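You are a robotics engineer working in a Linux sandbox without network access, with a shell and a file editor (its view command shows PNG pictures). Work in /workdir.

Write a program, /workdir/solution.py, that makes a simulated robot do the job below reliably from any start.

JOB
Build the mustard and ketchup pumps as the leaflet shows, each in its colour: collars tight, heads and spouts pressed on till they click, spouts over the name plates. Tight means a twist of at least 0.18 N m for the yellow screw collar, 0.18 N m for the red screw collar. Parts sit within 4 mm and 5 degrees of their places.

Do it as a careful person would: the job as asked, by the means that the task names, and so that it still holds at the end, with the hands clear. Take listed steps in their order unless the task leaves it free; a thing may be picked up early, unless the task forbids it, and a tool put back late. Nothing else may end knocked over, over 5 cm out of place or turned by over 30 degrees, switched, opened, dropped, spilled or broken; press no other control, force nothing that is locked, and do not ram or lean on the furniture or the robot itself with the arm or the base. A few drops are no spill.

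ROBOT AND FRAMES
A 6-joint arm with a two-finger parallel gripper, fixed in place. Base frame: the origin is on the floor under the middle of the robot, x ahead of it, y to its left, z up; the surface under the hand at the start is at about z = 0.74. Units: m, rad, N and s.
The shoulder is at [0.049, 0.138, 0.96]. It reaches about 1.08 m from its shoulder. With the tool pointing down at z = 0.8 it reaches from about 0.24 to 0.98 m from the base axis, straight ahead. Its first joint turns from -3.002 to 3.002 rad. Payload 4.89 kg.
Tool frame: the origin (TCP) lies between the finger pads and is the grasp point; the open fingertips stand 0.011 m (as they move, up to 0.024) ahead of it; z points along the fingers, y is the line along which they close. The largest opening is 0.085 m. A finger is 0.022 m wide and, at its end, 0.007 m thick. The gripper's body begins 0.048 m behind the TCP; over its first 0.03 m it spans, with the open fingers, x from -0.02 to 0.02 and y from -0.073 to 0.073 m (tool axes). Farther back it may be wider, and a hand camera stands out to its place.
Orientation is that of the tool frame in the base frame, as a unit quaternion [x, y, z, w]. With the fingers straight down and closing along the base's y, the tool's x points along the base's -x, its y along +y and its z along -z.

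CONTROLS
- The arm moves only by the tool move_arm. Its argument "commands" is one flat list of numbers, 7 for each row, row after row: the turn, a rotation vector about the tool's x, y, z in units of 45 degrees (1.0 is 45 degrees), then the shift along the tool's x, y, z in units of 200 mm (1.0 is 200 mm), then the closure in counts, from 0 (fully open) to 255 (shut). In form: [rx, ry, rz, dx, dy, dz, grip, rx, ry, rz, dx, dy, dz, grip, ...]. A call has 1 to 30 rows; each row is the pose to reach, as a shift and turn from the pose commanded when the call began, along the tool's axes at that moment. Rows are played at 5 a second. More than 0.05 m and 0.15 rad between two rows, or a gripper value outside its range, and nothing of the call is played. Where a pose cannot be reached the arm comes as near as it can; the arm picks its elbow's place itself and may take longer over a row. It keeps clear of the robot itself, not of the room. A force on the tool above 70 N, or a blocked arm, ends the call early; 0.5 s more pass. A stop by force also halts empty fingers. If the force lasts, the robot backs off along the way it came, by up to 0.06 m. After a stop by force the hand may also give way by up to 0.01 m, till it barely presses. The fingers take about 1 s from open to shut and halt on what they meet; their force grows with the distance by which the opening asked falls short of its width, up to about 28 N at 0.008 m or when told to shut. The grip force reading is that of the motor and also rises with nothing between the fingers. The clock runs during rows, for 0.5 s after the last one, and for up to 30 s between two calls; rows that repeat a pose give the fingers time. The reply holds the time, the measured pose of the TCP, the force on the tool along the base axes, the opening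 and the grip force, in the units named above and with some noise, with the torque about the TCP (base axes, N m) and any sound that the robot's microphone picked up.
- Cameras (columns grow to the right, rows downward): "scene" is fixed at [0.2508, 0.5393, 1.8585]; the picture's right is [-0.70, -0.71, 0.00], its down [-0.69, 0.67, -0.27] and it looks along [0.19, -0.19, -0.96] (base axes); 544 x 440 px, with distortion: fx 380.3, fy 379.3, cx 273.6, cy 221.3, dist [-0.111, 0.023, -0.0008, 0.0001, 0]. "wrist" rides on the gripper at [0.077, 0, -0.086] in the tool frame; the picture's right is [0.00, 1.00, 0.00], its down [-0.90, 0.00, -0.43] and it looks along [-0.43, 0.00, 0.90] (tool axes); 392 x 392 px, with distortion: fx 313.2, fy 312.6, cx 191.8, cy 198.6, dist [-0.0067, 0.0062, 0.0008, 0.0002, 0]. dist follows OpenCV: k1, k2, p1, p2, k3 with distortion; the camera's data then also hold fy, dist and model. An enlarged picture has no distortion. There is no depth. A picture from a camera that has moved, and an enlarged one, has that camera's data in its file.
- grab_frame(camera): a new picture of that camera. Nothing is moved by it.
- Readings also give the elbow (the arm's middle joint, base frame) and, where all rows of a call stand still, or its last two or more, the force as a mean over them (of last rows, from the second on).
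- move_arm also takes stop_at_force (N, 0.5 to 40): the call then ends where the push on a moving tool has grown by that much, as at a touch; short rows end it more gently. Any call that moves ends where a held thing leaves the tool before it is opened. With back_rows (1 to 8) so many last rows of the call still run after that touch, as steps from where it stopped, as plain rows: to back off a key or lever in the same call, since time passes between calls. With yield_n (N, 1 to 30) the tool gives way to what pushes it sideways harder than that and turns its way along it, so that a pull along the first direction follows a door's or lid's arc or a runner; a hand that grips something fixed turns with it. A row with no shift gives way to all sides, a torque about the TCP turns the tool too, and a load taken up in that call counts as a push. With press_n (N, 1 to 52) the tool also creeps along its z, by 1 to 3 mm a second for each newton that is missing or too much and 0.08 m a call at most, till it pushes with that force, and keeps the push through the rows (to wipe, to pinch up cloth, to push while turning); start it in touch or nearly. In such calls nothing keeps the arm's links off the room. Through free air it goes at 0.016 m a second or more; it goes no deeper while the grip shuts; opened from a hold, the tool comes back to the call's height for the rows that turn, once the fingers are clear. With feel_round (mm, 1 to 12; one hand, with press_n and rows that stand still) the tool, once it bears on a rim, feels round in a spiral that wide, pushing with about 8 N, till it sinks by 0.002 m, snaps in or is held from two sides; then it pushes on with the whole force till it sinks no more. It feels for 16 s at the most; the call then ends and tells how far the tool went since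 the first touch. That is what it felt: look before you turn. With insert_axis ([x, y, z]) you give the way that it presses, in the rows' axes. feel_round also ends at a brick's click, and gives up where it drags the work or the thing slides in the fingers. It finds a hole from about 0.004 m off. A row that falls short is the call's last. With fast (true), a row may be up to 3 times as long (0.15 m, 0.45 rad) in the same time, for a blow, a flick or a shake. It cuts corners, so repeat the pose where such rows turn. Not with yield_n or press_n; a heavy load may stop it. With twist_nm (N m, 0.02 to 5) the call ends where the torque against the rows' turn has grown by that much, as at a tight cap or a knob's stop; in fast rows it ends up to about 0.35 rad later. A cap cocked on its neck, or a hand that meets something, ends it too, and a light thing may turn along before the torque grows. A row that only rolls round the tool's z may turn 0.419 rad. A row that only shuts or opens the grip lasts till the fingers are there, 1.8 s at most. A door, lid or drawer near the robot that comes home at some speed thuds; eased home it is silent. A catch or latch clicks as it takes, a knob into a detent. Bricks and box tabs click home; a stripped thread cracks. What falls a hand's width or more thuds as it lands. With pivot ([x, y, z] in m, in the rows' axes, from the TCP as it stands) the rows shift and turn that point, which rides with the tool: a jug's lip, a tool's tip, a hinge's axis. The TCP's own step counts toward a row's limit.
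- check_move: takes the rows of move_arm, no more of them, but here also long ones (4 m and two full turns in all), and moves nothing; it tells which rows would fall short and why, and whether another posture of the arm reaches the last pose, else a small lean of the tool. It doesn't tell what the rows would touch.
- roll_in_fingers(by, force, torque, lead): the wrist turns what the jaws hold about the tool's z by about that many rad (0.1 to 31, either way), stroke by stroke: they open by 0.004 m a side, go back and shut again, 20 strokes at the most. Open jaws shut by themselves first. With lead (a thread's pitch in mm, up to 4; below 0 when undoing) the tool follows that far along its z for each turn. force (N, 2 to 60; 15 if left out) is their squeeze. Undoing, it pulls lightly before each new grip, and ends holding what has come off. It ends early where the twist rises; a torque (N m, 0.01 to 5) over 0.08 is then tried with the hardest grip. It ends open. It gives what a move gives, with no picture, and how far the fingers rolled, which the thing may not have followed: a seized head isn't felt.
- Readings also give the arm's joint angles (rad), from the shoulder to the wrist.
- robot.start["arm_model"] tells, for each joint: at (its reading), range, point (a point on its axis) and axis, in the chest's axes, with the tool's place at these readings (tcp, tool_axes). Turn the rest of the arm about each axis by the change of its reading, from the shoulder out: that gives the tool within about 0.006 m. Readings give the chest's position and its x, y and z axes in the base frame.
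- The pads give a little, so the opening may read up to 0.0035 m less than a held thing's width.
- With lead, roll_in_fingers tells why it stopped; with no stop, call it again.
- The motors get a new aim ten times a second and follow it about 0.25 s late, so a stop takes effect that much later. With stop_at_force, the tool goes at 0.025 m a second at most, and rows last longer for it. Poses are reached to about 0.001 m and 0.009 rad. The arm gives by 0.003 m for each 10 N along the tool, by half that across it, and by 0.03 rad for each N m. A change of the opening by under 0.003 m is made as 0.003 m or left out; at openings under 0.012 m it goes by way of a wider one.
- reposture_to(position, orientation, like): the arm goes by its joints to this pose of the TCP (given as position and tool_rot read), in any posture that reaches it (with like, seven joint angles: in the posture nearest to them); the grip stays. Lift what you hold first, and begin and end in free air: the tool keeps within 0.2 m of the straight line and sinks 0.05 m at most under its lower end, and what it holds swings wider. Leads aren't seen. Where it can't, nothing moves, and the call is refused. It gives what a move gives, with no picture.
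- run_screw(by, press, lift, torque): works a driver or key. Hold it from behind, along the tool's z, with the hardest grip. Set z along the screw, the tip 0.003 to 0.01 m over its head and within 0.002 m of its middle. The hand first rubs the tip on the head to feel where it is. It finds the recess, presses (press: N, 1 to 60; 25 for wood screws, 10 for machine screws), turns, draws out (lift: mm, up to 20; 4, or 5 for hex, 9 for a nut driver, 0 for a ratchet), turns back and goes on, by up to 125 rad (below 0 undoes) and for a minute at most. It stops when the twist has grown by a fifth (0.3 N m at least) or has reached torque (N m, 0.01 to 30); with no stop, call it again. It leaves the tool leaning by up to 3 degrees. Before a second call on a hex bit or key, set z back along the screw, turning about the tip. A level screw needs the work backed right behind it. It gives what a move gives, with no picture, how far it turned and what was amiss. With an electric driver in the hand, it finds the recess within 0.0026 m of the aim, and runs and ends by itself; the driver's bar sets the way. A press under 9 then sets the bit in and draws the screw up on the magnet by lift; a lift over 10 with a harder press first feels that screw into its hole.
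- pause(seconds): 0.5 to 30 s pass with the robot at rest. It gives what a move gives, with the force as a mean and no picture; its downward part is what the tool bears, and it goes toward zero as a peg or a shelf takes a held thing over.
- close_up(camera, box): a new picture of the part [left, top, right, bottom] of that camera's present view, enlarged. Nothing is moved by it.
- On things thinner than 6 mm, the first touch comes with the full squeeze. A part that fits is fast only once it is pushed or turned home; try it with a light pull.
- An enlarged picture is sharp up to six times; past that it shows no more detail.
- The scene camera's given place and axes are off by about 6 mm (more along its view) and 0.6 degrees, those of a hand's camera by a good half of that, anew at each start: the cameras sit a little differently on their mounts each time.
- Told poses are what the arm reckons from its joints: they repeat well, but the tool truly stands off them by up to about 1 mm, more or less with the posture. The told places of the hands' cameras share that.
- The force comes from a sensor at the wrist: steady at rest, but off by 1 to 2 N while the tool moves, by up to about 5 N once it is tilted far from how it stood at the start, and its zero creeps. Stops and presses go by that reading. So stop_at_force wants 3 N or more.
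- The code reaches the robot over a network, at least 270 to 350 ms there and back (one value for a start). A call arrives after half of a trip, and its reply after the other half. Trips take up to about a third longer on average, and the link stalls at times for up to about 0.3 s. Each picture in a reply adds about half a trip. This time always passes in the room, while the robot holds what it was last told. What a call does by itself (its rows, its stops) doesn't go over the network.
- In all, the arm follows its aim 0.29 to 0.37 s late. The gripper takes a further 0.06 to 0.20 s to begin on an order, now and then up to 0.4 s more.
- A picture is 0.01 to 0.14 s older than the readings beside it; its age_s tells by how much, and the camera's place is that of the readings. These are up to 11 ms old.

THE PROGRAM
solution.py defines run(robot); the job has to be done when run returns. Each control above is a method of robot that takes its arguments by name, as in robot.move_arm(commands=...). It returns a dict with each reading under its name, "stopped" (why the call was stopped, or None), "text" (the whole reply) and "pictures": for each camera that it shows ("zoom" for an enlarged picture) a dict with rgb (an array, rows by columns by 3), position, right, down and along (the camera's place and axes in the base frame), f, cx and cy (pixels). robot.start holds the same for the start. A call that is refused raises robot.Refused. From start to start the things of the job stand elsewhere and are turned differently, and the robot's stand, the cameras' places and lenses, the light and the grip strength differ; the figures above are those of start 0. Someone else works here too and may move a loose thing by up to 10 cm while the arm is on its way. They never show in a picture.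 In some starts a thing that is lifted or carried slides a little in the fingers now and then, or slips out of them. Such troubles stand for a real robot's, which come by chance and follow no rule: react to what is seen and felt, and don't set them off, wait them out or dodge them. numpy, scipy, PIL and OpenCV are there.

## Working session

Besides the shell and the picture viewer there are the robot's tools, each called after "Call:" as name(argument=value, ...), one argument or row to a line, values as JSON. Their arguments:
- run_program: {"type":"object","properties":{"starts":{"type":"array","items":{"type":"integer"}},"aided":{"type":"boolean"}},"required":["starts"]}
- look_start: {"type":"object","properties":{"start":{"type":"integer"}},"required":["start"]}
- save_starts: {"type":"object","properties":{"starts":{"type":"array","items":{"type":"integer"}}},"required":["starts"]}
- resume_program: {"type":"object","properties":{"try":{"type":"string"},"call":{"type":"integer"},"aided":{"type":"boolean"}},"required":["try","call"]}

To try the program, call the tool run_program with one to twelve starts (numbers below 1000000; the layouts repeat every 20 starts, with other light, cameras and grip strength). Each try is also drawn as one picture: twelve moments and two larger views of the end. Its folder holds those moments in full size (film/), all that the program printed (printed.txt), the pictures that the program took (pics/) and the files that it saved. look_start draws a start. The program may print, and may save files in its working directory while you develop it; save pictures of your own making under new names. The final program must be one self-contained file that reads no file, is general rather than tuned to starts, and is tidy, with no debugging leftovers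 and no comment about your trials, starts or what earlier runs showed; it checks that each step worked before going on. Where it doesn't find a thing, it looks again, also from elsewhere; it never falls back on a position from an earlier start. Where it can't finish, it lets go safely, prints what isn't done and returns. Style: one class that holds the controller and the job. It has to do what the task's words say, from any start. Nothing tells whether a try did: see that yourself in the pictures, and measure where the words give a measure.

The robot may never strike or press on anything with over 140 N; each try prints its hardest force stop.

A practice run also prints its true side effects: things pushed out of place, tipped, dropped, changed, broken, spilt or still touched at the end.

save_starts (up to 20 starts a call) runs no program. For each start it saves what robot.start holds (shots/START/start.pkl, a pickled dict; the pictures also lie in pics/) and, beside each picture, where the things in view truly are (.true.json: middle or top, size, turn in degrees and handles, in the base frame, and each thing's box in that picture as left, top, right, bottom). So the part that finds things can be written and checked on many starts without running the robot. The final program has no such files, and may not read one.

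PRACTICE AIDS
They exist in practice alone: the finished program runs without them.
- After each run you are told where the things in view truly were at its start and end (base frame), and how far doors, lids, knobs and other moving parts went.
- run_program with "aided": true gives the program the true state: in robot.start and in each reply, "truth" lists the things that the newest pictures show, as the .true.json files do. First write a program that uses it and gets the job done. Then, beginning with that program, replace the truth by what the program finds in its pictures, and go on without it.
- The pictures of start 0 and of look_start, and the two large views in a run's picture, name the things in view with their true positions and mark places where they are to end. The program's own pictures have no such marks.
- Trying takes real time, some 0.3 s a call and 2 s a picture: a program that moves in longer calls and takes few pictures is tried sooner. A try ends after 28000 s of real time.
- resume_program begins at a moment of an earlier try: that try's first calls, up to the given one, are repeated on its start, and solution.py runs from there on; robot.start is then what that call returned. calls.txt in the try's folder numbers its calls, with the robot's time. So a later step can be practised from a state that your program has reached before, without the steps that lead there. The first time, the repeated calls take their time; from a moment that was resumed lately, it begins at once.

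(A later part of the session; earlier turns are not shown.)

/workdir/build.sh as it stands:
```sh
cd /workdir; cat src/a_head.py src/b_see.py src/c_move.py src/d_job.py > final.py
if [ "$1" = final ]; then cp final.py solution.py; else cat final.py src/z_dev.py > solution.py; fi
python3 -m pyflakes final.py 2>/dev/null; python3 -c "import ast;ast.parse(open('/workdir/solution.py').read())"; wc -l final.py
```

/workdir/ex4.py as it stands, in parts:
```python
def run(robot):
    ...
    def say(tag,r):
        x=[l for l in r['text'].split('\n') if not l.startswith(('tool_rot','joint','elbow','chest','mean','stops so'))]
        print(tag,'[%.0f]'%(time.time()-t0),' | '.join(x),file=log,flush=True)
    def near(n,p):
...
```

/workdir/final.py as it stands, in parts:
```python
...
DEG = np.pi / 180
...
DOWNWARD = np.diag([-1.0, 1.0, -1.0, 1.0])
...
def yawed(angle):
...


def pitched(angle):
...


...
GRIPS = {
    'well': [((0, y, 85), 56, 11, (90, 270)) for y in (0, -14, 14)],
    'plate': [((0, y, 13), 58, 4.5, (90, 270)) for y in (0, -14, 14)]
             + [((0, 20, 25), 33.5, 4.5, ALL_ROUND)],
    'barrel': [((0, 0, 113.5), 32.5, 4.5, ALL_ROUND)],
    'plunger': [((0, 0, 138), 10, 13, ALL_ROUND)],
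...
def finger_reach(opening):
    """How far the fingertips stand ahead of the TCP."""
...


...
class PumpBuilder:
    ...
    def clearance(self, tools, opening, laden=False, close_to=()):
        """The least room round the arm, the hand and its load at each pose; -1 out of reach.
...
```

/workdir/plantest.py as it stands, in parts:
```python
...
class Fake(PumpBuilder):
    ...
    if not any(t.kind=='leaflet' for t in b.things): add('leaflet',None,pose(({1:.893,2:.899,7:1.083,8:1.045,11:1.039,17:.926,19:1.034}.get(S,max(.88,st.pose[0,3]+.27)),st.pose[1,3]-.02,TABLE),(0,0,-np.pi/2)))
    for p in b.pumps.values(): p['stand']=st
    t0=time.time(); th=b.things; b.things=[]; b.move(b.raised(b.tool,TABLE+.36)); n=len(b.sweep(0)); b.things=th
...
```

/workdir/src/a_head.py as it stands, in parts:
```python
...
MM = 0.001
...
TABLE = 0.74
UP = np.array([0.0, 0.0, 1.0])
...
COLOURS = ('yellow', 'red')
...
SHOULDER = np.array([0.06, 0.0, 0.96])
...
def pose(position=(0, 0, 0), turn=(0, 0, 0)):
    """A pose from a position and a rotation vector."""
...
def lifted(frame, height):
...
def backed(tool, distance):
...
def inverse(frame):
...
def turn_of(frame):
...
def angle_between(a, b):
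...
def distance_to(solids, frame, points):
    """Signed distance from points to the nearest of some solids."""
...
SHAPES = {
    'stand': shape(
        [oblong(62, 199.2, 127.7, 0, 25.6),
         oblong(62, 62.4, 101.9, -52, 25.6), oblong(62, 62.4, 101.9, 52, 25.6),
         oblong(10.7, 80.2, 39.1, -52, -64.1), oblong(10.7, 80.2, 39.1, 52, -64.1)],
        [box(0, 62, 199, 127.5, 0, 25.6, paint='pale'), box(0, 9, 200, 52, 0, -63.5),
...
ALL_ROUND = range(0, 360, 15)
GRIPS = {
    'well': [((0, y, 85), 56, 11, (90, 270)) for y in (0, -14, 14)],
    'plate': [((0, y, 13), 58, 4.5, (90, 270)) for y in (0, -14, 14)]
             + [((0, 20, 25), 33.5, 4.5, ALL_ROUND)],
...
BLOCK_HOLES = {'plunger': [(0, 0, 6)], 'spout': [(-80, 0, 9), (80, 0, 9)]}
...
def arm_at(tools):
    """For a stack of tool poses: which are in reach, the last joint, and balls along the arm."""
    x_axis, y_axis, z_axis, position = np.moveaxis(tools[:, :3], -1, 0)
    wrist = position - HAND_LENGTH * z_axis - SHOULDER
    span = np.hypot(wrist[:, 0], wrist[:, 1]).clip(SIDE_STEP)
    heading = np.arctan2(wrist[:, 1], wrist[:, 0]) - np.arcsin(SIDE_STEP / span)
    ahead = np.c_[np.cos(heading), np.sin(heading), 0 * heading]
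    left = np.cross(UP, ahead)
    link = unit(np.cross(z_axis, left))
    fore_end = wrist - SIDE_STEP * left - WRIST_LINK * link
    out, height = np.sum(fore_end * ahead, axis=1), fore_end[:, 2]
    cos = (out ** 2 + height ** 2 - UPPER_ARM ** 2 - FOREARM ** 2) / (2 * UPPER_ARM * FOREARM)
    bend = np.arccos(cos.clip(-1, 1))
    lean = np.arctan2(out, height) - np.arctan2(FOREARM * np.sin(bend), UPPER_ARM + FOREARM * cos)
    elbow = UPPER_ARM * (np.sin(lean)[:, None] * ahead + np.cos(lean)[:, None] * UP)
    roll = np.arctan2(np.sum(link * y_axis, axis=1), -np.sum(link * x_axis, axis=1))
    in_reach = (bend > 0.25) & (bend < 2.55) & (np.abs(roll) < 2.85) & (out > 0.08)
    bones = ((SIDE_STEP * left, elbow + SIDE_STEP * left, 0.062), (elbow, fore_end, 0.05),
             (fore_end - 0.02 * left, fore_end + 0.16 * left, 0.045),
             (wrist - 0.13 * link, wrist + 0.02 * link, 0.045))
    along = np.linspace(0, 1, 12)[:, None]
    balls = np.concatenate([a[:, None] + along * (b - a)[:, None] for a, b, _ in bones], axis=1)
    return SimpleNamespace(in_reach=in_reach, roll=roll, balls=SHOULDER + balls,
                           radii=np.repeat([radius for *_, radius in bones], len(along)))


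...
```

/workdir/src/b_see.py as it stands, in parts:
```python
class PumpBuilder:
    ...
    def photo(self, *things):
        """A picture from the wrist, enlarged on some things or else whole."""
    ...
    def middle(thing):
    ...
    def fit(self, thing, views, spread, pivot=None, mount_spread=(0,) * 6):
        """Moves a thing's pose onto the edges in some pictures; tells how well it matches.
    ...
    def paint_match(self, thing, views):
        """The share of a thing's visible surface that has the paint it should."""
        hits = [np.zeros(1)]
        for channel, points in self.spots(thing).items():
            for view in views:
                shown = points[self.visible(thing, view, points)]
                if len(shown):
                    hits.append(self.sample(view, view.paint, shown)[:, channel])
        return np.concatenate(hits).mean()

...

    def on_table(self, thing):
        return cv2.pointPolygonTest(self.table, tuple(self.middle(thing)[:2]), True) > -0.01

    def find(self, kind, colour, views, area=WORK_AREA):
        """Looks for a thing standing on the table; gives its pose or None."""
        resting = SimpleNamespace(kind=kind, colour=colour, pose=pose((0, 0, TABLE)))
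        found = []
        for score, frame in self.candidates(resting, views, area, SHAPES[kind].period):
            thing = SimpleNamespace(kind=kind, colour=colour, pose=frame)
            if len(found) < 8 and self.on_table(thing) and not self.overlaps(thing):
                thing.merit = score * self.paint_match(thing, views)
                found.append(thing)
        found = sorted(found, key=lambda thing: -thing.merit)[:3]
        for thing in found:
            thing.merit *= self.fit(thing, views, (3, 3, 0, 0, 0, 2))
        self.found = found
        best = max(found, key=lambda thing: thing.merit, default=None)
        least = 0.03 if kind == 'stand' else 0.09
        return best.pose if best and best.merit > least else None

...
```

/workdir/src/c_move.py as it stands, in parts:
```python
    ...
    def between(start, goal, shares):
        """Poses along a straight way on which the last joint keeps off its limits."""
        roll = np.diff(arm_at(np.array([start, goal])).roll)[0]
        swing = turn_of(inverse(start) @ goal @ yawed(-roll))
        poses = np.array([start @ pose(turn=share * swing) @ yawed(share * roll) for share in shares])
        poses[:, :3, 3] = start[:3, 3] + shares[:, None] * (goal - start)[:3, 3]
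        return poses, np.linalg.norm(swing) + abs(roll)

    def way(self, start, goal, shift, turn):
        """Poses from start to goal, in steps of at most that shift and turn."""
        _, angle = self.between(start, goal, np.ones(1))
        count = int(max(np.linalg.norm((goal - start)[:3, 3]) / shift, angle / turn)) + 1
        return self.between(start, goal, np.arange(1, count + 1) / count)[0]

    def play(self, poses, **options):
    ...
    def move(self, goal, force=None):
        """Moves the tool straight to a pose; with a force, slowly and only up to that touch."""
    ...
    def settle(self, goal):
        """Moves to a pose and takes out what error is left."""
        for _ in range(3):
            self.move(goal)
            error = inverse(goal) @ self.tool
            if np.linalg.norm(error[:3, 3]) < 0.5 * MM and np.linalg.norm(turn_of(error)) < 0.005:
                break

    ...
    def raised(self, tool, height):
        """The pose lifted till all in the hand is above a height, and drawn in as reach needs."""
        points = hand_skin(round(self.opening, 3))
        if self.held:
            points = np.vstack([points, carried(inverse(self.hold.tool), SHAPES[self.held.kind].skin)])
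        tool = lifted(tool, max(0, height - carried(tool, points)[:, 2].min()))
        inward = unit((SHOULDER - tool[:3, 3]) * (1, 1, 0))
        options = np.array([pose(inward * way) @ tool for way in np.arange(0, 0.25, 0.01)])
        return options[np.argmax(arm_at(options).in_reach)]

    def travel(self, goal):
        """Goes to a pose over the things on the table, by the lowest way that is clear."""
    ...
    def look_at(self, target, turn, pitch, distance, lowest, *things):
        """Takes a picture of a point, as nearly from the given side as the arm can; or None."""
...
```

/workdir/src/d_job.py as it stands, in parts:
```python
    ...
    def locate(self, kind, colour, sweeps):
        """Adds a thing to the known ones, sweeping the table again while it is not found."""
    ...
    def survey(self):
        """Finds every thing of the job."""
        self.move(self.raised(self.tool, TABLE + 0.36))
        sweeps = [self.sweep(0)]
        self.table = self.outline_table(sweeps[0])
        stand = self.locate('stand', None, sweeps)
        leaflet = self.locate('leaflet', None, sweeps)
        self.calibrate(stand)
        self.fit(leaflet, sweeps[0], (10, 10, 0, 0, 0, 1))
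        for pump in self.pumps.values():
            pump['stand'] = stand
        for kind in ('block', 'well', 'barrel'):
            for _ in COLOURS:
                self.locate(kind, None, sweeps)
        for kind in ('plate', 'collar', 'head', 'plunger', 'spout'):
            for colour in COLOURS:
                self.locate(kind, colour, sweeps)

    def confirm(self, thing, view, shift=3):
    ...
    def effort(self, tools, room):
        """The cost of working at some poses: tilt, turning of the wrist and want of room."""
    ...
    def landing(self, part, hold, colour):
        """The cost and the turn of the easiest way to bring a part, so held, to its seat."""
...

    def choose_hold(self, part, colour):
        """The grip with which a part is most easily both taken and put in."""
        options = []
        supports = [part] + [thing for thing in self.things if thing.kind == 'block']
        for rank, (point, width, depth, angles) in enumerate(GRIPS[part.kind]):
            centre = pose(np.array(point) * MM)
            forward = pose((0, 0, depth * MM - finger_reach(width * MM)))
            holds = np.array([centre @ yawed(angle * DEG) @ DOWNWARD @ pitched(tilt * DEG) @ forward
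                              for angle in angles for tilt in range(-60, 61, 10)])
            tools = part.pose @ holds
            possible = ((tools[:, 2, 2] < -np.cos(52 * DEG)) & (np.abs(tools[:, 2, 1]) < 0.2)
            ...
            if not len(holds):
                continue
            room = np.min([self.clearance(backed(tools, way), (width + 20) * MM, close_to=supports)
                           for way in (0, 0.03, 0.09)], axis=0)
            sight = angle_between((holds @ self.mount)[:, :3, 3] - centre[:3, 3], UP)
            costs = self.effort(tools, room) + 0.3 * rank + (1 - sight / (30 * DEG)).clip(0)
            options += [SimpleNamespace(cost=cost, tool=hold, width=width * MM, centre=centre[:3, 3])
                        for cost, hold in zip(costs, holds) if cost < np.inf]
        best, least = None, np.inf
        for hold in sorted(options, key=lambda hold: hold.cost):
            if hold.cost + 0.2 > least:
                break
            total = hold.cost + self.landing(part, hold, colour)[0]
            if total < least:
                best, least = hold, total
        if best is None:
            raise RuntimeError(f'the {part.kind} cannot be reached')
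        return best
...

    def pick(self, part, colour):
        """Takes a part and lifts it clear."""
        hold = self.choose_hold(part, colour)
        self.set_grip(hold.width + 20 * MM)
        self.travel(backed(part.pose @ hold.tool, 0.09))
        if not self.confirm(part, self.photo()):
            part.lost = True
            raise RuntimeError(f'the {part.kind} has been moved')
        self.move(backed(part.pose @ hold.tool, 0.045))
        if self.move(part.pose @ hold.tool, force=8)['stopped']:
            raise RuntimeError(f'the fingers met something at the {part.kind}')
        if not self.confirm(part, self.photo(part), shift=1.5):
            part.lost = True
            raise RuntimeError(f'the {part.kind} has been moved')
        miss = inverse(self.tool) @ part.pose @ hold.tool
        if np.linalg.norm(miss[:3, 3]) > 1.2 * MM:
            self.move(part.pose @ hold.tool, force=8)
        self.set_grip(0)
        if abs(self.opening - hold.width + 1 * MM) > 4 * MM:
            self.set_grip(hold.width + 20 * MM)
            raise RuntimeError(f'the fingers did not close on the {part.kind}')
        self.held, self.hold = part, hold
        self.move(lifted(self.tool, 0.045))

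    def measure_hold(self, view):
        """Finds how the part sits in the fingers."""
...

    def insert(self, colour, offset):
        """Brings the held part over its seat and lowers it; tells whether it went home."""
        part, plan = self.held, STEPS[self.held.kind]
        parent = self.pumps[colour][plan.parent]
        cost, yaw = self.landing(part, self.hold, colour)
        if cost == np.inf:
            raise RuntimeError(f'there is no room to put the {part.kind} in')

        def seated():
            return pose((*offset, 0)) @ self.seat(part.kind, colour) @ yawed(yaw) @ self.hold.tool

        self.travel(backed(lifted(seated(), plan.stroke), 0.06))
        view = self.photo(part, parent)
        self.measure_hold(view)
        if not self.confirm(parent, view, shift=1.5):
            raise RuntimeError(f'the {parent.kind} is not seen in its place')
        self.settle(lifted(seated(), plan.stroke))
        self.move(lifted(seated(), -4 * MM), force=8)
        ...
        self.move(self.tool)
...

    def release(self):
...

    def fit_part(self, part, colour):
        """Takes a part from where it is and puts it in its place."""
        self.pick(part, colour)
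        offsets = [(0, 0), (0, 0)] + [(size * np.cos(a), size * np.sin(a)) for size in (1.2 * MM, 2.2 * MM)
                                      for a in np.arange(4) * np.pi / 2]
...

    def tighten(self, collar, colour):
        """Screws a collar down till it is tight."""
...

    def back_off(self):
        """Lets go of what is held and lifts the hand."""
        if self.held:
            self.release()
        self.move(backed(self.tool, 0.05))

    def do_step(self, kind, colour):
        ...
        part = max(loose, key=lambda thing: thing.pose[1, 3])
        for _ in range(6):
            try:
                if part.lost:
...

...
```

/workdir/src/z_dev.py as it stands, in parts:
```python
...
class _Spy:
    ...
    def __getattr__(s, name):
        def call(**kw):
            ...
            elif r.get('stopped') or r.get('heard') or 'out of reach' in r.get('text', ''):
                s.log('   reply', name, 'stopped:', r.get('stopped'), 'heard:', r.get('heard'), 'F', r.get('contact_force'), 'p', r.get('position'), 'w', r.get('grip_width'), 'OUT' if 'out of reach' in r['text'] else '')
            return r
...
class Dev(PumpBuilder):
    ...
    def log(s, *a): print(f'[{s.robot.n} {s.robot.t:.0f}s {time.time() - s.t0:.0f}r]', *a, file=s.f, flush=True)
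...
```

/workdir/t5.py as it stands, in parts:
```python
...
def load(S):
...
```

```bash
cd /workdir; cat runs/018_start*/log.txt | cut -c1-330; python3 - <<'E'
import pickle
for s in range(20):
    d=pickle.load(open(f'shots/{s}/start.pkl','rb')); print(s,d['pictures']['scene']['position'])
print(d.keys()); print(d['arm_model'])
E
```

```text
[0.2508 0.5393 1.8585]
-75 1.12 every row is in reach
-60 1.12 every row is in reach
-45 1.12 every row is in reach
-30 1.12 every row is in reach
-15 1.12 every row is in reach
0 1.12 every row is in reach
15 1.12 every row is in reach
30 1.12 every row is in reach
45 1.12 every row is in reach
60 1.12 row 13 r 0.365 the arm would meet the robot's body [[-0.059, -0.095, 1.357], [-0.143, 0.01, 1.357]]
75 1.12 row 11 r 0.395 the arm would meet the robot's body [[-0.009, -0.099, 1.368], [-0.119, -0.022, 1.368]]
90 1.12 row 11 r 0.395 the arm would meet the robot's body [[0.019, -0.113, 1.368], [-0.107, -0.068, 1.368]]
105 1.12 row 9 r 0.425 the arm would meet the robot's body [[0.055, -0.088, 1.376], [-0.079, -0.08, 1.376]]
[0.2025 0.7751 1.6228]
-75 1.12 every row is in reach
-60 1.12 every row is in reach
-45 1.12 every row is in reach
-30 1.12 every row is in reach
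-15 1.12 every row is in reach
0 1.12 every row is in reach
15 1.12 every row is in reach
30 1.12 every row is in reach
45 1.12 every row is in reach
60 1.12 row 13 r 0.365 the arm would meet the robot's body [[-0.059, -0.095, 1.357], [-0.143, 0.01, 1.357]]
75 1.12 row 11 r 0.395 the arm would meet the robot's body [[-0.009, -0.099, 1.368], [-0.119, -0.022, 1.368]]
90 1.12 row 11 r 0.395 the arm would meet the robot's body [[0.019, -0.113, 1.368], [-0.107, -0.068, 1.368]]
105 1.12 row 9 r 0.425 the arm would meet the robot's body [[0.055, -0.088, 1.376], [-0.079, -0.08, 1.376]]
[0.287  0.5585 1.8334]
-75 1.12 every row is in reach
-60 1.12 every row is in reach
-45 1.12 every row is in reach
-30 1.12 every row is in reach
-15 1.12 every row is in reach
0 1.12 every row is in reach
15 1.12 every row is in reach
30 1.12 every row is in reach
45 1.12 every row is in reach
60 1.12 row 13 r 0.365 the arm would meet the robot's body [[-0.059, -0.095, 1.357], [-0.143, 0.01, 1.357]]
75 1.12 row 11 r 0.395 the arm would meet the robot's body [[-0.009, -0.099, 1.368], [-0.119, -0.022, 1.368]]
90 1.12 row 11 r 0.395 the arm would meet the robot's body [[0.019, -0.113, 1.368], [-0.107, -0.068, 1.368]]
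105 1.12 row 9 r 0.425 the arm would meet the robot's body [[0.055, -0.088, 1.376], [-0.079, -0.08, 1.376]]
0 [0.2508 0.5393 1.8585]
1 [0.2025 0.7751 1.6228]
2 [ 0.3432 -0.0094  1.8292]
3 [0.2516 0.3418 1.8121]
4 [0.1492 0.3335 1.8143]
5 [0.1704 0.3948 2.2255]
6 [0.3999 0.4895 1.8743]
7 [ 0.4734 -0.1508  1.8436]
8 [0.3934 0.1799 1.9253]
9 [ 0.4783 -0.2008  1.8294]
10 [ 0.2973 -0.0736  1.8685]
11 [0.4707 0.1395 1.8915]
12 [ 0.3038 -0.2803  1.6508]
13 [0.287  0.5585 1.8334]
14 [ 0.2441 -0.4889  1.4706]
15 [0.4671 0.1231 1.8383]
16 [0.2763 0.4157 2.1898]
17 [0.344  0.4381 1.911 ]
18 [0.5148 1.106  1.4043]
19 [0.5069 0.305  1.8563]
dict_keys(['stopped', 'text', 't', 'position', 'tool_rot', 'contact_force', 'wrist_torque', 'grip_width', 'gripper_force', 'joint angles', 'elbow', 'chest position', 'chest axes', 'pictures', 'arm_model'])
{'at': [0.55344, -0.22131, 0.0, 2.09597, 1.87413, 1.57097, 0.55432], 'range': [[-2.96706, 2.96706], [-1.65806, 1.95477], [0.0, 0.0], [0.03491, 2.86234], [-1.15192, 4.76475], [-2.96706, 2.96706], [-3.05433, 3.05433]], 'point': [[0.06, 0.0, 0.0], [-0.0125, 0.1174, 0.0], [-0.0125, 0.1174, 0.0], [-0.0231, -0.0431, 0.4146], [0.2951, 0.1535, 0.2973], [0.2284, 0.2616, 0.2973], [0.3134, 0.3141, 0.1973]], 'axis': [[0.0, 0.0, 1.0], [-0.5256, 0.8507, 0.0], [0.0, 0.0, 0.0], [-0.5256, 0.8507, 0.0], [0.5256, -0.8507, 0.0], [-0.8507, -0.5256, 0.0005], [-0.0004, -0.0003, -1.0]], 'slides': [False, False, False, False, False, False, False], 'tcp': [0.3134, 0.314, 0.0552], 'tool_axes': [[-1.0, 0.0008, 0.0004], [0.0008, 1.0, -0.0003], [-0.0004, -0.0003, -1.0]]}
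```

```bash
cd /workdir
python3 - <<'E'
import re
def sub(f,a,b,n=1):
    s=open(f).read(); assert s.count(a)>=1,(f,a); open(f,'w').write(s.replace(a,b,n))
A,B,C,D='src/a_head.py','src/b_see.py','src/c_move.py','src/d_job.py'
sub(A,"""    in_reach = (bend > 0.25) & (bend < 2.55) & (np.abs(roll) < 2.85) & (out > 0.08)
""","""    off_the_body = (out > 0.08) & (bend < 2.65) & ((lean > 0) | (elbow[:, 1] > -0.072))
    in_reach = off_the_body & (bend > 0.16) & (np.abs(roll) < 2.85)
""")
sub(A,"for y in (0, -14, 14)]\n             + [","for y in (0, -14, 14, -28, 28)]\n             + [")
sub(C,'''        """Poses along a straight way on which the last joint keeps off its limits."""
''','''        """Poses along a way on which the last joint keeps off its limits.

        A short way is straight; a long one curves round the robot.
        """
''')
sub(C,'''        return poses, np.linalg.norm(swing) + abs(roll)
''','''        if np.linalg.norm((goal - start)[:2, 3]) > 0.12:
            first, last = (complex(*(end[:3, 3] - SHOULDER)[:2]) for end in (start, goal))
            places = first * (last / first) ** shares
            poses[:, :2, 3] = SHOULDER[:2] + np.c_[places.real, places.imag]
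        return poses
''')
sub(C,'''        _, angle = self.between(start, goal, np.ones(1))
        count = int(max(np.linalg.norm((goal - start)[:3, 3]) / shift, angle / turn)) + 1
        return self.between(start, goal, np.arange(1, count + 1) / count)[0]
''','''        poses = self.between(start, goal, np.linspace(0, 1, 11))
        steps = inverse(poses[:-1]) @ poses[1:]
        count = int(10 * max(np.linalg.norm(steps[:, :3, 3], axis=1).max() / shift,
                             np.linalg.norm(turn_of(steps), axis=1).max() / turn)) + 1
        return self.between(start, goal, np.arange(1, count + 1) / count)
''')
sub(C,"and drawn in as reach needs","and moved in or out to be in reach")
sub(C,"""        options = np.array([pose(inward * way) @ tool for way in np.arange(0, 0.25, 0.01)])
        return options[np.argmax(arm_at(options).in_reach)]
""","""        ways = np.arange(-0.25, 0.255, 0.01)
        options = np.array([pose(inward * way) @ tool for way in ways])
        well_in_reach = np.convolve(arm_at(options).in_reach, np.ones(5), 'same') == 5
        return options[np.argmin(np.abs(ways) - well_in_reach)]
""")
sub(B,"hits = [np.zeros(1)]","hits = [np.full(4, 0.35)]")
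sub(D,"""        for kind in ('plate', 'collar', 'head', 'plunger', 'spout'):
            for colour in COLOURS:
                self.locate(kind, colour, sweeps)
""","""        for kind in ('plate', 'collar', 'head'):
            for colour in COLOURS:
                self.locate(kind, colour, sweeps)
        views = self.view_blocks()
        for kind in BLOCK_HOLES:
            for colour in COLOURS:
                self.locate(kind, colour, [views])

    def view_blocks(self):
        \"\"\"Pictures of the drying blocks from two sides.\"\"\"
        views = []
        for block in [thing for thing in self.things if thing.kind == 'block']:
            pair = [self.look_at(self.middle(block) + 0.05 * UP, turn, 55, 0.33, TABLE + 0.2)
                    for turn in (-30, 30)]
            pair = [view for view in pair if view]
            self.fit(block, pair, (2, 2, 0, 0, 0, 1))
            views += pair
        return views
""")
sub(D,"""        self.held, self.hold = part, hold
""","""        self.held, self.hold = part, hold
        part.home = part.pose
""")
sub(D,'''        """Lets go of what is held and lifts the hand."""
        if self.held:
            self.release()
        self.move(backed(self.tool, 0.05))
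''','''        """Puts what is held back where it was taken, and lifts the hand."""
        if self.held:
            tool = self.held.home @ self.hold.tool
            self.travel(lifted(tool, 0.045))
            self.move(lifted(tool, -8 * MM), force=6)
            self.release()
        else:
            self.move(backed(self.tool, 0.05))
''')
sub(D,"for _ in range(6):\n            try:","for _ in range(3):\n            try:")
sub('src/z_dev.py',"s.log('   reply', name, 'stopped:', r.get('stopped'),","s.log('   reply', name, 'stopped:', (r.get('stopped') or '')[:60],")
sub('src/z_dev.py',"'OUT' if 'out of reach' in r['text'] else '')","[l for l in r['text'].split('\\n') if 'out of reach' in l] or '')")
E
sh build.sh; timeout 550 python3 plantest.py 8 13 0 19 12
```

```text
1110 final.py
yellow plate: the plate cannot be reached; trying again
8 12 48 241 1s  well:0° well:0° FAIL RuntimeError('the plate cannot be reached')
red barrel: the barrel cannot be reached; trying again
13 12 88 407 4s  well:0° well:0° plat:0° plat:0° barr:0° FAIL RuntimeError('the barrel cannot be reached')
0 12 201 961 6s  well:0° well:0° plat:0° plat:0° barr:0° barr:0° plun:0° plun:0° coll:10° coll:0° head:0° spou:10° spou:0°
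19 12 219 1047 8s  well:0° well:0° plat:0° plat:10°* barr:0° barr:0° plun:10° plun:0° coll:0° coll:0° head:0° head:0° spou:10° spou:10°
12 12 220 1065 8s  well:0° well:0° plat:10° plat:0° barr:20° barr:0° plun:10° plun:0° coll:0° coll:0° head:10° head:0° spou:10° spou:10°
```

```bash
cd /workdir; cat > t7.py <<'E'
exec(open('plantest.py').read().split("for S in")[0])
d=pickle.load(open('shots/8/start.pkl','rb')); b=Fake(SimpleNamespace(start=d))
part=SimpleNamespace(kind='plate',colour='yellow',pose=pose((0.856,0.699,TABLE),(0,0,111*DEG))); b.things=[part]
for rank,(point,width,depth,angles) in enumerate(GRIPS['plate']):
    centre=pose(np.array(point)*MM); forward=pose((0,0,depth*MM-finger_reach(width*MM)))
    for angle in angles:
        for tilt in range(-70,71,10):
            T=(part.pose@centre@yawed(angle*DEG)@DOWNWARD@pitched(tilt*DEG)@forward)[None]
            a=arm_at(T)
            if a.in_reach[0]: print(point,angle,tilt,'roll %.2f'%a.roll[0],'room %.1f'%(b.clearance(T,(width+20)*MM,close_to=[part])[0]*1000), arm_at(lifted(T,.05)).in_reach)
E
python3 t7.py | head -70
```

```text
(0, 0, 13) 270 -60 roll 0.15 room -27.2 [ True]
(0, 0, 13) 270 -50 roll 0.18 room -2.9 [ True]
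(0, 14, 13) 270 -70 roll 0.10 room -65.6 [ True]
(0, 14, 13) 270 -60 roll 0.15 room -27.2 [ True]
(0, 14, 13) 270 -50 roll 0.18 room -2.9 [ True]
(0, 14, 13) 270 -40 roll 0.21 room 10.9 [ True]
(0, 28, 13) 270 -70 roll 0.11 room -65.6 [ True]
(0, 28, 13) 270 -60 roll 0.15 room -27.2 [ True]
(0, 28, 13) 270 -50 roll 0.19 room -2.9 [ True]
(0, 28, 13) 270 -40 roll 0.21 room 10.9 [ True]
(0, 20, 25) 75 50 roll -2.73 room 5.5 [ True]
(0, 20, 25) 75 60 roll -2.80 room 4.3 [ True]
(0, 20, 25) 135 40 roll 2.61 room 6.7 [ True]
(0, 20, 25) 135 50 roll 2.67 room 5.5 [ True]
(0, 20, 25) 135 60 roll 2.75 room 4.6 [ True]
(0, 20, 25) 150 50 roll 2.38 room 5.5 [ True]
(0, 20, 25) 150 60 roll 2.48 room 4.6 [ True]
(0, 20, 25) 255 -60 roll 0.34 room -13.3 [ True]
(0, 20, 25) 255 -50 roll 0.42 room 5.5 [ True]
(0, 20, 25) 270 -70 roll 0.11 room -52.3 [ True]
(0, 20, 25) 270 -60 roll 0.15 room -13.3 [ True]
(0, 20, 25) 270 -50 roll 0.19 room 5.5 [ True]
(0, 20, 25) 270 -40 roll 0.21 room 6.7 [ True]
(0, 20, 25) 285 -70 roll -0.01 room -53.0 [ True]
(0, 20, 25) 285 -60 roll -0.02 room -13.3 [ True]
(0, 20, 25) 285 -50 roll -0.02 room 5.5 [ True]
(0, 20, 25) 285 -40 roll -0.03 room 6.7 [ True]
(0, 20, 25) 300 -70 roll -0.14 room -51.9 [ True]
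(0, 20, 25) 300 -60 roll -0.19 room -13.3 [ True]
(0, 20, 25) 300 -50 roll -0.24 room 5.5 [ True]
(0, 20, 25) 300 -40 roll -0.27 room 6.7 [ True]
(0, 20, 25) 315 -70 roll -0.29 room -48.0 [ True]
(0, 20, 25) 315 -60 roll -0.40 room -13.3 [ True]
(0, 20, 25) 315 -50 roll -0.48 room 5.5 [ True]
(0, 20, 25) 315 -40 roll -0.53 room 6.7 [ True]
(0, 20, 25) 330 -60 roll -0.67 room -13.3 [ True]
(0, 20, 25) 330 -50 roll -0.76 room 5.5 [ True]
```

```bash
cd /workdir; cat > ed.py <<'E'
def sub(f,a,b,n=1):
    s=open(f).read(); assert s.count(a)>=1,(f,a); open(f,'w').write(s.replace(a,b,n))
def between(f,a,z,b):
    """replace from a up to (not including) z"""
    s=open(f).read(); i=s.index(a); j=s.index(z,i+1); open(f,'w').write(s[:i]+b+s[j:])
A,B,C,D,Z='src/a_head.py','src/b_see.py','src/c_move.py','src/d_job.py','src/z_dev.py'
E
python3 - <<'E'
from ed import *
sub(D,'''    def choose_hold(self, part, colour):
        """The grip with which a part is most easily both taken and put in."""
''','''    def holds_for(self, part):
        """The grips with which a part can be taken, the easiest first."""
''')
between(D,"        best, least = None, np.inf\n","    # ----",'''        return sorted(options, key=lambda hold: hold.cost)

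    def choose_hold(self, part, colour):
        """The grip with which a part is most easily both taken and put in; or None."""
        best, least = None, np.inf
        for hold in self.holds_for(part):
            if hold.cost + 0.2 > least:
                break
            total = hold.cost + self.landing(part, hold, colour)[0]
            if total < least:
                best, least = hold, total
        return best

    def free_place(self, part, hold):
        """A pose on a clear part of the table to which a part, so held, can be brought; or None."""
        places = np.array([(x, y, TABLE) for x in np.arange(0.3, 0.8, 0.04) for y in np.arange(-0.5, 0.8, 0.04)
                           if self.on_table((x, y), 0.08) and 0.45 < np.hypot(x - SHOULDER[0], y) < 0.75])
        room = np.min([distance_to(SHAPES[thing.kind].solids, thing.pose, places)
                       for thing in self.things if thing is not part], axis=0)
        merit = room.clip(max=0.16) - 0.1 * np.linalg.norm(places - part.pose[:3, 3], axis=1)
        for place in places[np.argsort(-merit)[:12]]:
            poses = np.array([pose(place) @ yawed(angle * DEG) for angle in ALL_ROUND])
            tools = poses @ hold.tool
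            room = np.min([self.clearance(frames, hold.width + 14 * MM, close_to=[part])
                           for frames in (tools, backed(tools, 0.08), lifted(tools, 0.05))], axis=0)
            cost = self.effort(tools, room)
            if cost.min() < np.inf:
                return poses[cost.argmin()]
        return None

''')
sub(D,'''    def pick(self, part, colour):
        """Takes a part and lifts it clear."""
        hold = self.choose_hold(part, colour)
''','''    def pick(self, part, hold):
        """Takes a part and lifts it clear."""
''')
sub(D,'''        self.pick(part, colour)
''','''        if self.choose_hold(part, colour) is None:
            self.bring_nearer(part)
        if (hold := self.choose_hold(part, colour)) is None:
            raise RuntimeError(f'there is no grip with which to put the {part.kind} in')
        self.pick(part, hold)
''')
sub(D,'''    def fit_part(self''','''    def set_down(self, place):
        """Puts the held part down at a pose."""
        tool = place @ self.hold.tool
        self.travel(lifted(tool, 0.045))
        self.move(lifted(tool, -8 * MM), force=6)
        self.release()

    def bring_nearer(self, part):
        """Moves a part that is awkward to take to where it is easy."""
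        for hold in self.holds_for(part):
            if (place := self.free_place(part, hold)) is not None:
                self.pick(part, hold)
                self.measure_hold(self.photo(part))
                return self.set_down(place)
        raise RuntimeError(f'the {part.kind} cannot be reached')

    def fit_part(self''')
between(D,"            tool = self.held.home @","        else:","            self.set_down(self.held.home)\n")
sub(B,'''    def on_table(self, thing):
        return cv2.pointPolygonTest(self.table, tuple(self.middle(thing)[:2]), True) > -0.01
''','''    def on_table(self, point, margin):
        return cv2.pointPolygonTest(self.table, tuple(point[:2]), True) > margin
''')
sub(B,"self.on_table(thing) and","self.on_table(self.middle(thing), -0.01) and")
between(Z,"    def choose_hold","    def insert",'''    def pick(s, part, h):
        T = part.pose @ h.tool
        s.log(f' hold cost {h.cost:.2f} centre', h.centre * 1000, f'tilt {angle_between(T[:3, 2], -UP) / DEG:.0f} roll {arm_at(T[None]).roll[0]:.2f} at', T[:3, 3].round(3).tolist()); super().pick(part, h)
    def set_down(s, place): s.log(' set_down', place[:3, 3]); super().set_down(place)
''')
between('plantest.py',"    def choose_hold","    def tighten",'''    def pick(s,p,h):
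        s.w=h.width; T=p.pose@h.tool
        s.out+=f' {p.kind[:4]}:{angle_between(T[:3,2],-UP)/DEG:.0f}°'+('*' if h.centre[1] else '')+(f'({h.cost:.1f})' if h.cost>3 else ''); super().pick(p,h)
''')
sub('plantest.py',"    for p in b.pumps","    b.table=np.float32([[.28,-.4],[1.1,-.4],[1.1,.8],[.28,.8]])\n    for p in b.pumps")
E
sh build.sh; timeout 550 python3 plantest.py 8 
```

```text
1145 final.py
8 12 234 1118 12s  well:0° well:0° plat:40°*(5.1) plat:0° plat:0° barr:0° barr:10° plun:10° plun:0° coll:0° coll:0° head:0° head:0° spou:20° spou:10°
```

Call:
run_program(
  starts=[0,1,8,13],
  aided=true,
)

```text
start 0: the program ran to its end; ended at 1185 s after 599 calls; force stops 0; side effects: none; picture: runs/019_start0/film.png
truly, at the start (base frame, m): pump stand middle [0.541, 0.315, 0.771], turned -178.0 degrees; sauce well middle [0.585, 0.481, 0.787], turned -82.0 degrees; yellow pump plate middle [0.372, 0.731, 0.755], turned 85.0 degrees; pump barrel middle [0.395, 0.526, 0.799], turned -110.0 degrees; yellow plunger middle [0.72, 0.525, 0.822], turned -102.0 degrees; sauce well middle [0.524, 0.16, 0.787], turned -71.0 degrees; red pump plate middle [0.457, -0.126, 0.755], turned 81.0 degrees; pump barrel middle [0.697, 0.317, 0.799], turned -55.0 degrees; red plunger middle [0.693, 0.076, 0.822], turned -101.0 degrees; yellow screw collar middle [0.709, 0.701, 0.752], turned -114.0 degrees; yellow pump head middle [0.627, 0.567, 0.753], turned 128.0 degrees; yellow spout middle [0.712, 0.609, 0.788], turned -102.0 degrees; red screw collar middle [0.517, 0.037, 0.752], turned 117.0 degrees; red spout middle [0.653, 0.003, 0.788], turned -101.0 degrees; drying block middle [0.693, 0.076, 0.757], turned -101.0 degrees; pump leaflet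 middle [0.895, 0.297, 0.873], turned -91.0 degrees
truly, at the end (base frame, m): pump stand middle [0.541, 0.315, 0.771], turned -178.0 degrees; sauce well middle [0.594, 0.291, 0.797], turned 2.0 degrees; yellow pump plate middle [0.593, 0.291, 0.852], turned -179.0 degrees; sauce well middle [0.49, 0.288, 0.797], turned 3.0 degrees; red pump plate middle [0.489, 0.288, 0.852], turned -177.0 degrees; yellow screw collar middle [0.594, 0.272, 0.87], turned -153.0 degrees; yellow pump head middle [0.594, 0.271, 0.916], turned 116.0 degrees; yellow spout middle [0.592, 0.347, 0.869], turned -177.0 degrees; red screw collar middle [0.49, 0.269, 0.87], turned 136.0 degrees; red pump head middle [0.491, 0.269, 0.916], turned 104.0 degrees; red spout middle [0.653, 0.003, 0.788], turned -101.0 degrees; drying block middle [0.693, 0.076, 0.757], turned -101.0 degrees
red well: the well was lost: it slipped out of the fingers; trying again
red plate: the plate was lost: it slipped out of the fingers; trying again
yellow plunger: the plunger has been moved; trying again
red spout: the spout has been moved; trying again
red spout: the spout has been moved; trying again
red spout: the spout has been moved; trying again
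Stopped: the red spout could not be fitted. Not done: red spout.

start 1: the program ran to its end; ended at 993 s after 475 calls; force stops 0; side effects: none; picture: runs/019_start1/film.png
truly, at the start (base frame, m): pump stand middle [0.608, 0.219, 0.771], turned 0.0 degrees; sauce well middle [0.58, 0.471, 0.787], turned -171.0 degrees; yellow pump plate middle [0.445, 0.497, 0.755], turned 7.0 degrees; pump barrel middle [0.897, 0.414, 0.799], turned 104.0 degrees; yellow plunger middle [0.717, 0.5, 0.822], turned -122.0 degrees; sauce well middle [0.558, 0.056, 0.787], turned 92.0 degrees; red pump plate middle [0.636, -0.25, 0.755], turned 4.0 degrees; pump barrel middle [0.416, -0.045, 0.799], turned -76.0 degrees; red plunger middle [0.68, -0.018, 0.822], turned -76.0 degrees; yellow screw collar middle [0.775, 0.671, 0.752], turned 23.0 degrees; yellow pump head middle [0.62, 0.702, 0.753], turned 128.0 degrees; yellow spout middle [0.739, 0.58, 0.788], turned -122.0 degrees; red screw collar middle [0.554, -0.178, 0.752], turned 8.0 degrees; red pump head middle [0.745, -0.204, 0.753], turned 16.0 degrees; red spout middle [0.676, -0.101, 0.788], turned -76.0 degrees; drying block middle [0.68, -0.018, 0.757], turned -76.0 degrees
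truly, at the end (base frame, m): pump stand middle [0.608, 0.219, 0.771], turned 0.0 degrees; sauce well middle [0.556, 0.244, 0.797], turned 180.0 degrees; yellow pump plate middle [0.556, 0.243, 0.852], turned -1.0 degrees; sauce well middle [0.66, 0.244, 0.797], turned 179.0 degrees; red pump plate middle [0.66, 0.245, 0.852], turned 0.0 degrees; yellow screw collar middle [0.557, 0.262, 0.87], turned -3.0 degrees; yellow pump head middle [0.557, 0.262, 0.916], turned 100.0 degrees; yellow spout middle [0.556, 0.188, 0.869], turned 0.0 degrees; red screw collar middle [0.66, 0.264, 0.87], turned 33.0 degrees; red pump head middle [0.66, 0.263, 0.916], turned 45.0 degrees; red spout middle [0.675, -0.101, 0.788], turned -76.0 degrees; drying block middle [0.68, -0.018, 0.757], turned -76.0 degrees; pump leaflet middle [0.893, 0.113, 0.873], turned -86.0 degrees
yellow plate: the plate was lost: it slipped out of the fingers; trying again
red collar: the collar has been moved; trying again
red spout: the spout has been moved; trying again
red spout: the spout has been moved; trying again
red spout: the spout has been moved; trying again
Stopped: the red spout could not be fitted. Not done: red spout.

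start 8: the program ran to its end; ended at 864 s after 471 calls; force stops 0; side effects: none; picture: runs/019_start8/film.png
truly, at the start (base frame, m): pump stand middle [0.794, 0.187, 0.771], turned -143.0 degrees; sauce well middle [0.569, 0.343, 0.787], turned 170.0 degrees; yellow pump plate middle [0.856, 0.699, 0.755], turned 111.0 degrees; pump barrel middle [0.751, 0.463, 0.799], turned -140.0 degrees; yellow plunger middle [0.846, 0.475, 0.822], turned -86.0 degrees; sauce well middle [0.525, 0.005, 0.787], turned -17.0 degrees; red pump plate middle [0.647, -0.048, 0.755], turned -6.0 degrees; pump barrel middle [0.964, -0.052, 0.799], turned -167.0 degrees; red plunger middle [0.824, -0.083, 0.822], turned -83.0 degrees; yellow screw collar middle [0.548, 0.456, 0.752], turned -5.0 degrees; yellow pump head middle [0.652, 0.411, 0.753], turned 106.0 degrees; yellow spout middle [0.816, 0.553, 0.788], turned -86.0 degrees; red screw collar middle [0.614, -0.197, 0.752], turned 72.0 degrees; red pump head middle [0.563, 0.099, 0.753], turned -175.0 degrees; red spout middle [0.809, -0.166, 0.788], turned -83.0 degrees
truly, at the end (base frame, m): pump stand middle [0.794, 0.187, 0.771], turned -143.0 degrees; sauce well middle [0.851, 0.199, 0.797], turned 37.0 degrees; yellow pump plate middle [0.851, 0.2, 0.852], turned -143.0 degrees; pump barrel middle [0.774, 0.508, 0.754], turned -17.0 degrees; yellow plunger middle [0.846, 0.475, 0.822], turned -86.0 degrees; sauce well middle [0.767, 0.136, 0.797], turned 37.0 degrees; red pump plate middle [0.767, 0.137, 0.852], turned -143.0 degrees; pump barrel middle [0.964, -0.052, 0.799], turned -167.0 degrees; red plunger middle [0.824, -0.083, 0.822], turned -83.0 degrees; yellow pump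 head middle [0.652, 0.411, 0.753], turned 106.0 degrees; yellow spout middle [0.817, 0.56, 0.788], turned -101.0 degrees; red screw collar middle [0.614, -0.197, 0.752], turned 72.0 degrees; red pump head middle [0.563, 0.099, 0.753], turned -175.0 degrees; red spout middle [0.809, -0.166, 0.788], turned -83.0 degrees
yellow plate: the fingers met something at the plate; trying again
yellow barrel: the barrel has been moved; trying again
yellow barrel: the  barrel was not found; trying again
yellow barrel: the  barrel was not found; trying again
Stopped: the yellow barrel could not be fitted. Not done: yellow barrel, red barrel, yellow plunger, red plunger, yellow collar, red collar, yellow head, red head, yellow spout, red spout.

start 13: the program ran to its end; ended at 279 s after 147 calls; force stops 0; side effects: none; picture: runs/019_start13/film.png
truly, at the start (base frame, m): pump stand middle [0.567, 0.277, 0.771], turned 178.0 degrees; sauce well middle [0.497, 0.452, 0.787], turned -120.0 degrees; yellow pump plate middle [0.622, 0.453, 0.755], turned 176.0 degrees; pump barrel middle [0.743, 0.326, 0.799], turned -165.0 degrees; yellow plunger middle [0.826, 0.504, 0.822], turned -80.0 degrees; sauce well middle [0.52, 0.08, 0.787], turned -162.0 degrees; red pump plate middle [0.644, 0.027, 0.755], turned 125.0 degrees; pump barrel middle [0.875, 0.035, 0.799], turned 3.0 degrees; red plunger middle [0.788, 0.043, 0.822], turned -95.0 degrees; yellow screw collar middle [0.515, 0.73, 0.752], turned 170.0 degrees; yellow pump head middle [0.524, 0.572, 0.753], turned 157.0 degrees; yellow spout middle [0.788, 0.579, 0.788], turned -80.0 degrees; red screw collar middle [0.751, -0.144, 0.752], turned -94.0 degrees; red pump head middle [0.552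, -0.109, 0.753], turned 91.0 degrees; red spout middle [0.757, -0.035, 0.788], turned -95.0 degrees
truly, at the end (base frame, m): pump stand middle [0.567, 0.277, 0.771], turned 178.0 degrees; sauce well middle [0.497, 0.452, 0.787], turned -120.0 degrees; yellow pump plate middle [0.622, 0.453, 0.755], turned 176.0 degrees; pump barrel middle [0.743, 0.326, 0.799], turned -165.0 degrees; yellow plunger middle [0.826, 0.504, 0.822], turned -80.0 degrees; sauce well middle [0.52, 0.08, 0.787], turned -162.0 degrees; pump barrel middle [0.875, 0.035, 0.799], turned 3.0 degrees; red plunger middle [0.788, 0.043, 0.822], turned -95.0 degrees; yellow screw collar middle [0.515, 0.73, 0.752], turned 170.0 degrees; yellow pump head middle [0.524, 0.572, 0.753], turned 157.0 degrees; yellow spout middle [0.788, 0.579, 0.788], turned -80.0 degrees; red screw collar middle [0.751, -0.144, 0.752], turned -94.0 degrees; red pump head middle [0.552, -0.109, 0.753], turned 91.0 degrees; red spout middle [0.757, -0.035, 0.788], turned -95.0 degrees; drying block middle [0.826, 0.504, 0.757], turned -80.0 degrees
Stopped: the yellow spout was not found. Not done: yellow well, red well, yellow plate, red plate, yellow barrel, red barrel, yellow plunger, red plunger, yellow collar, red collar, yellow head, red head, yellow spout, red spout.
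```

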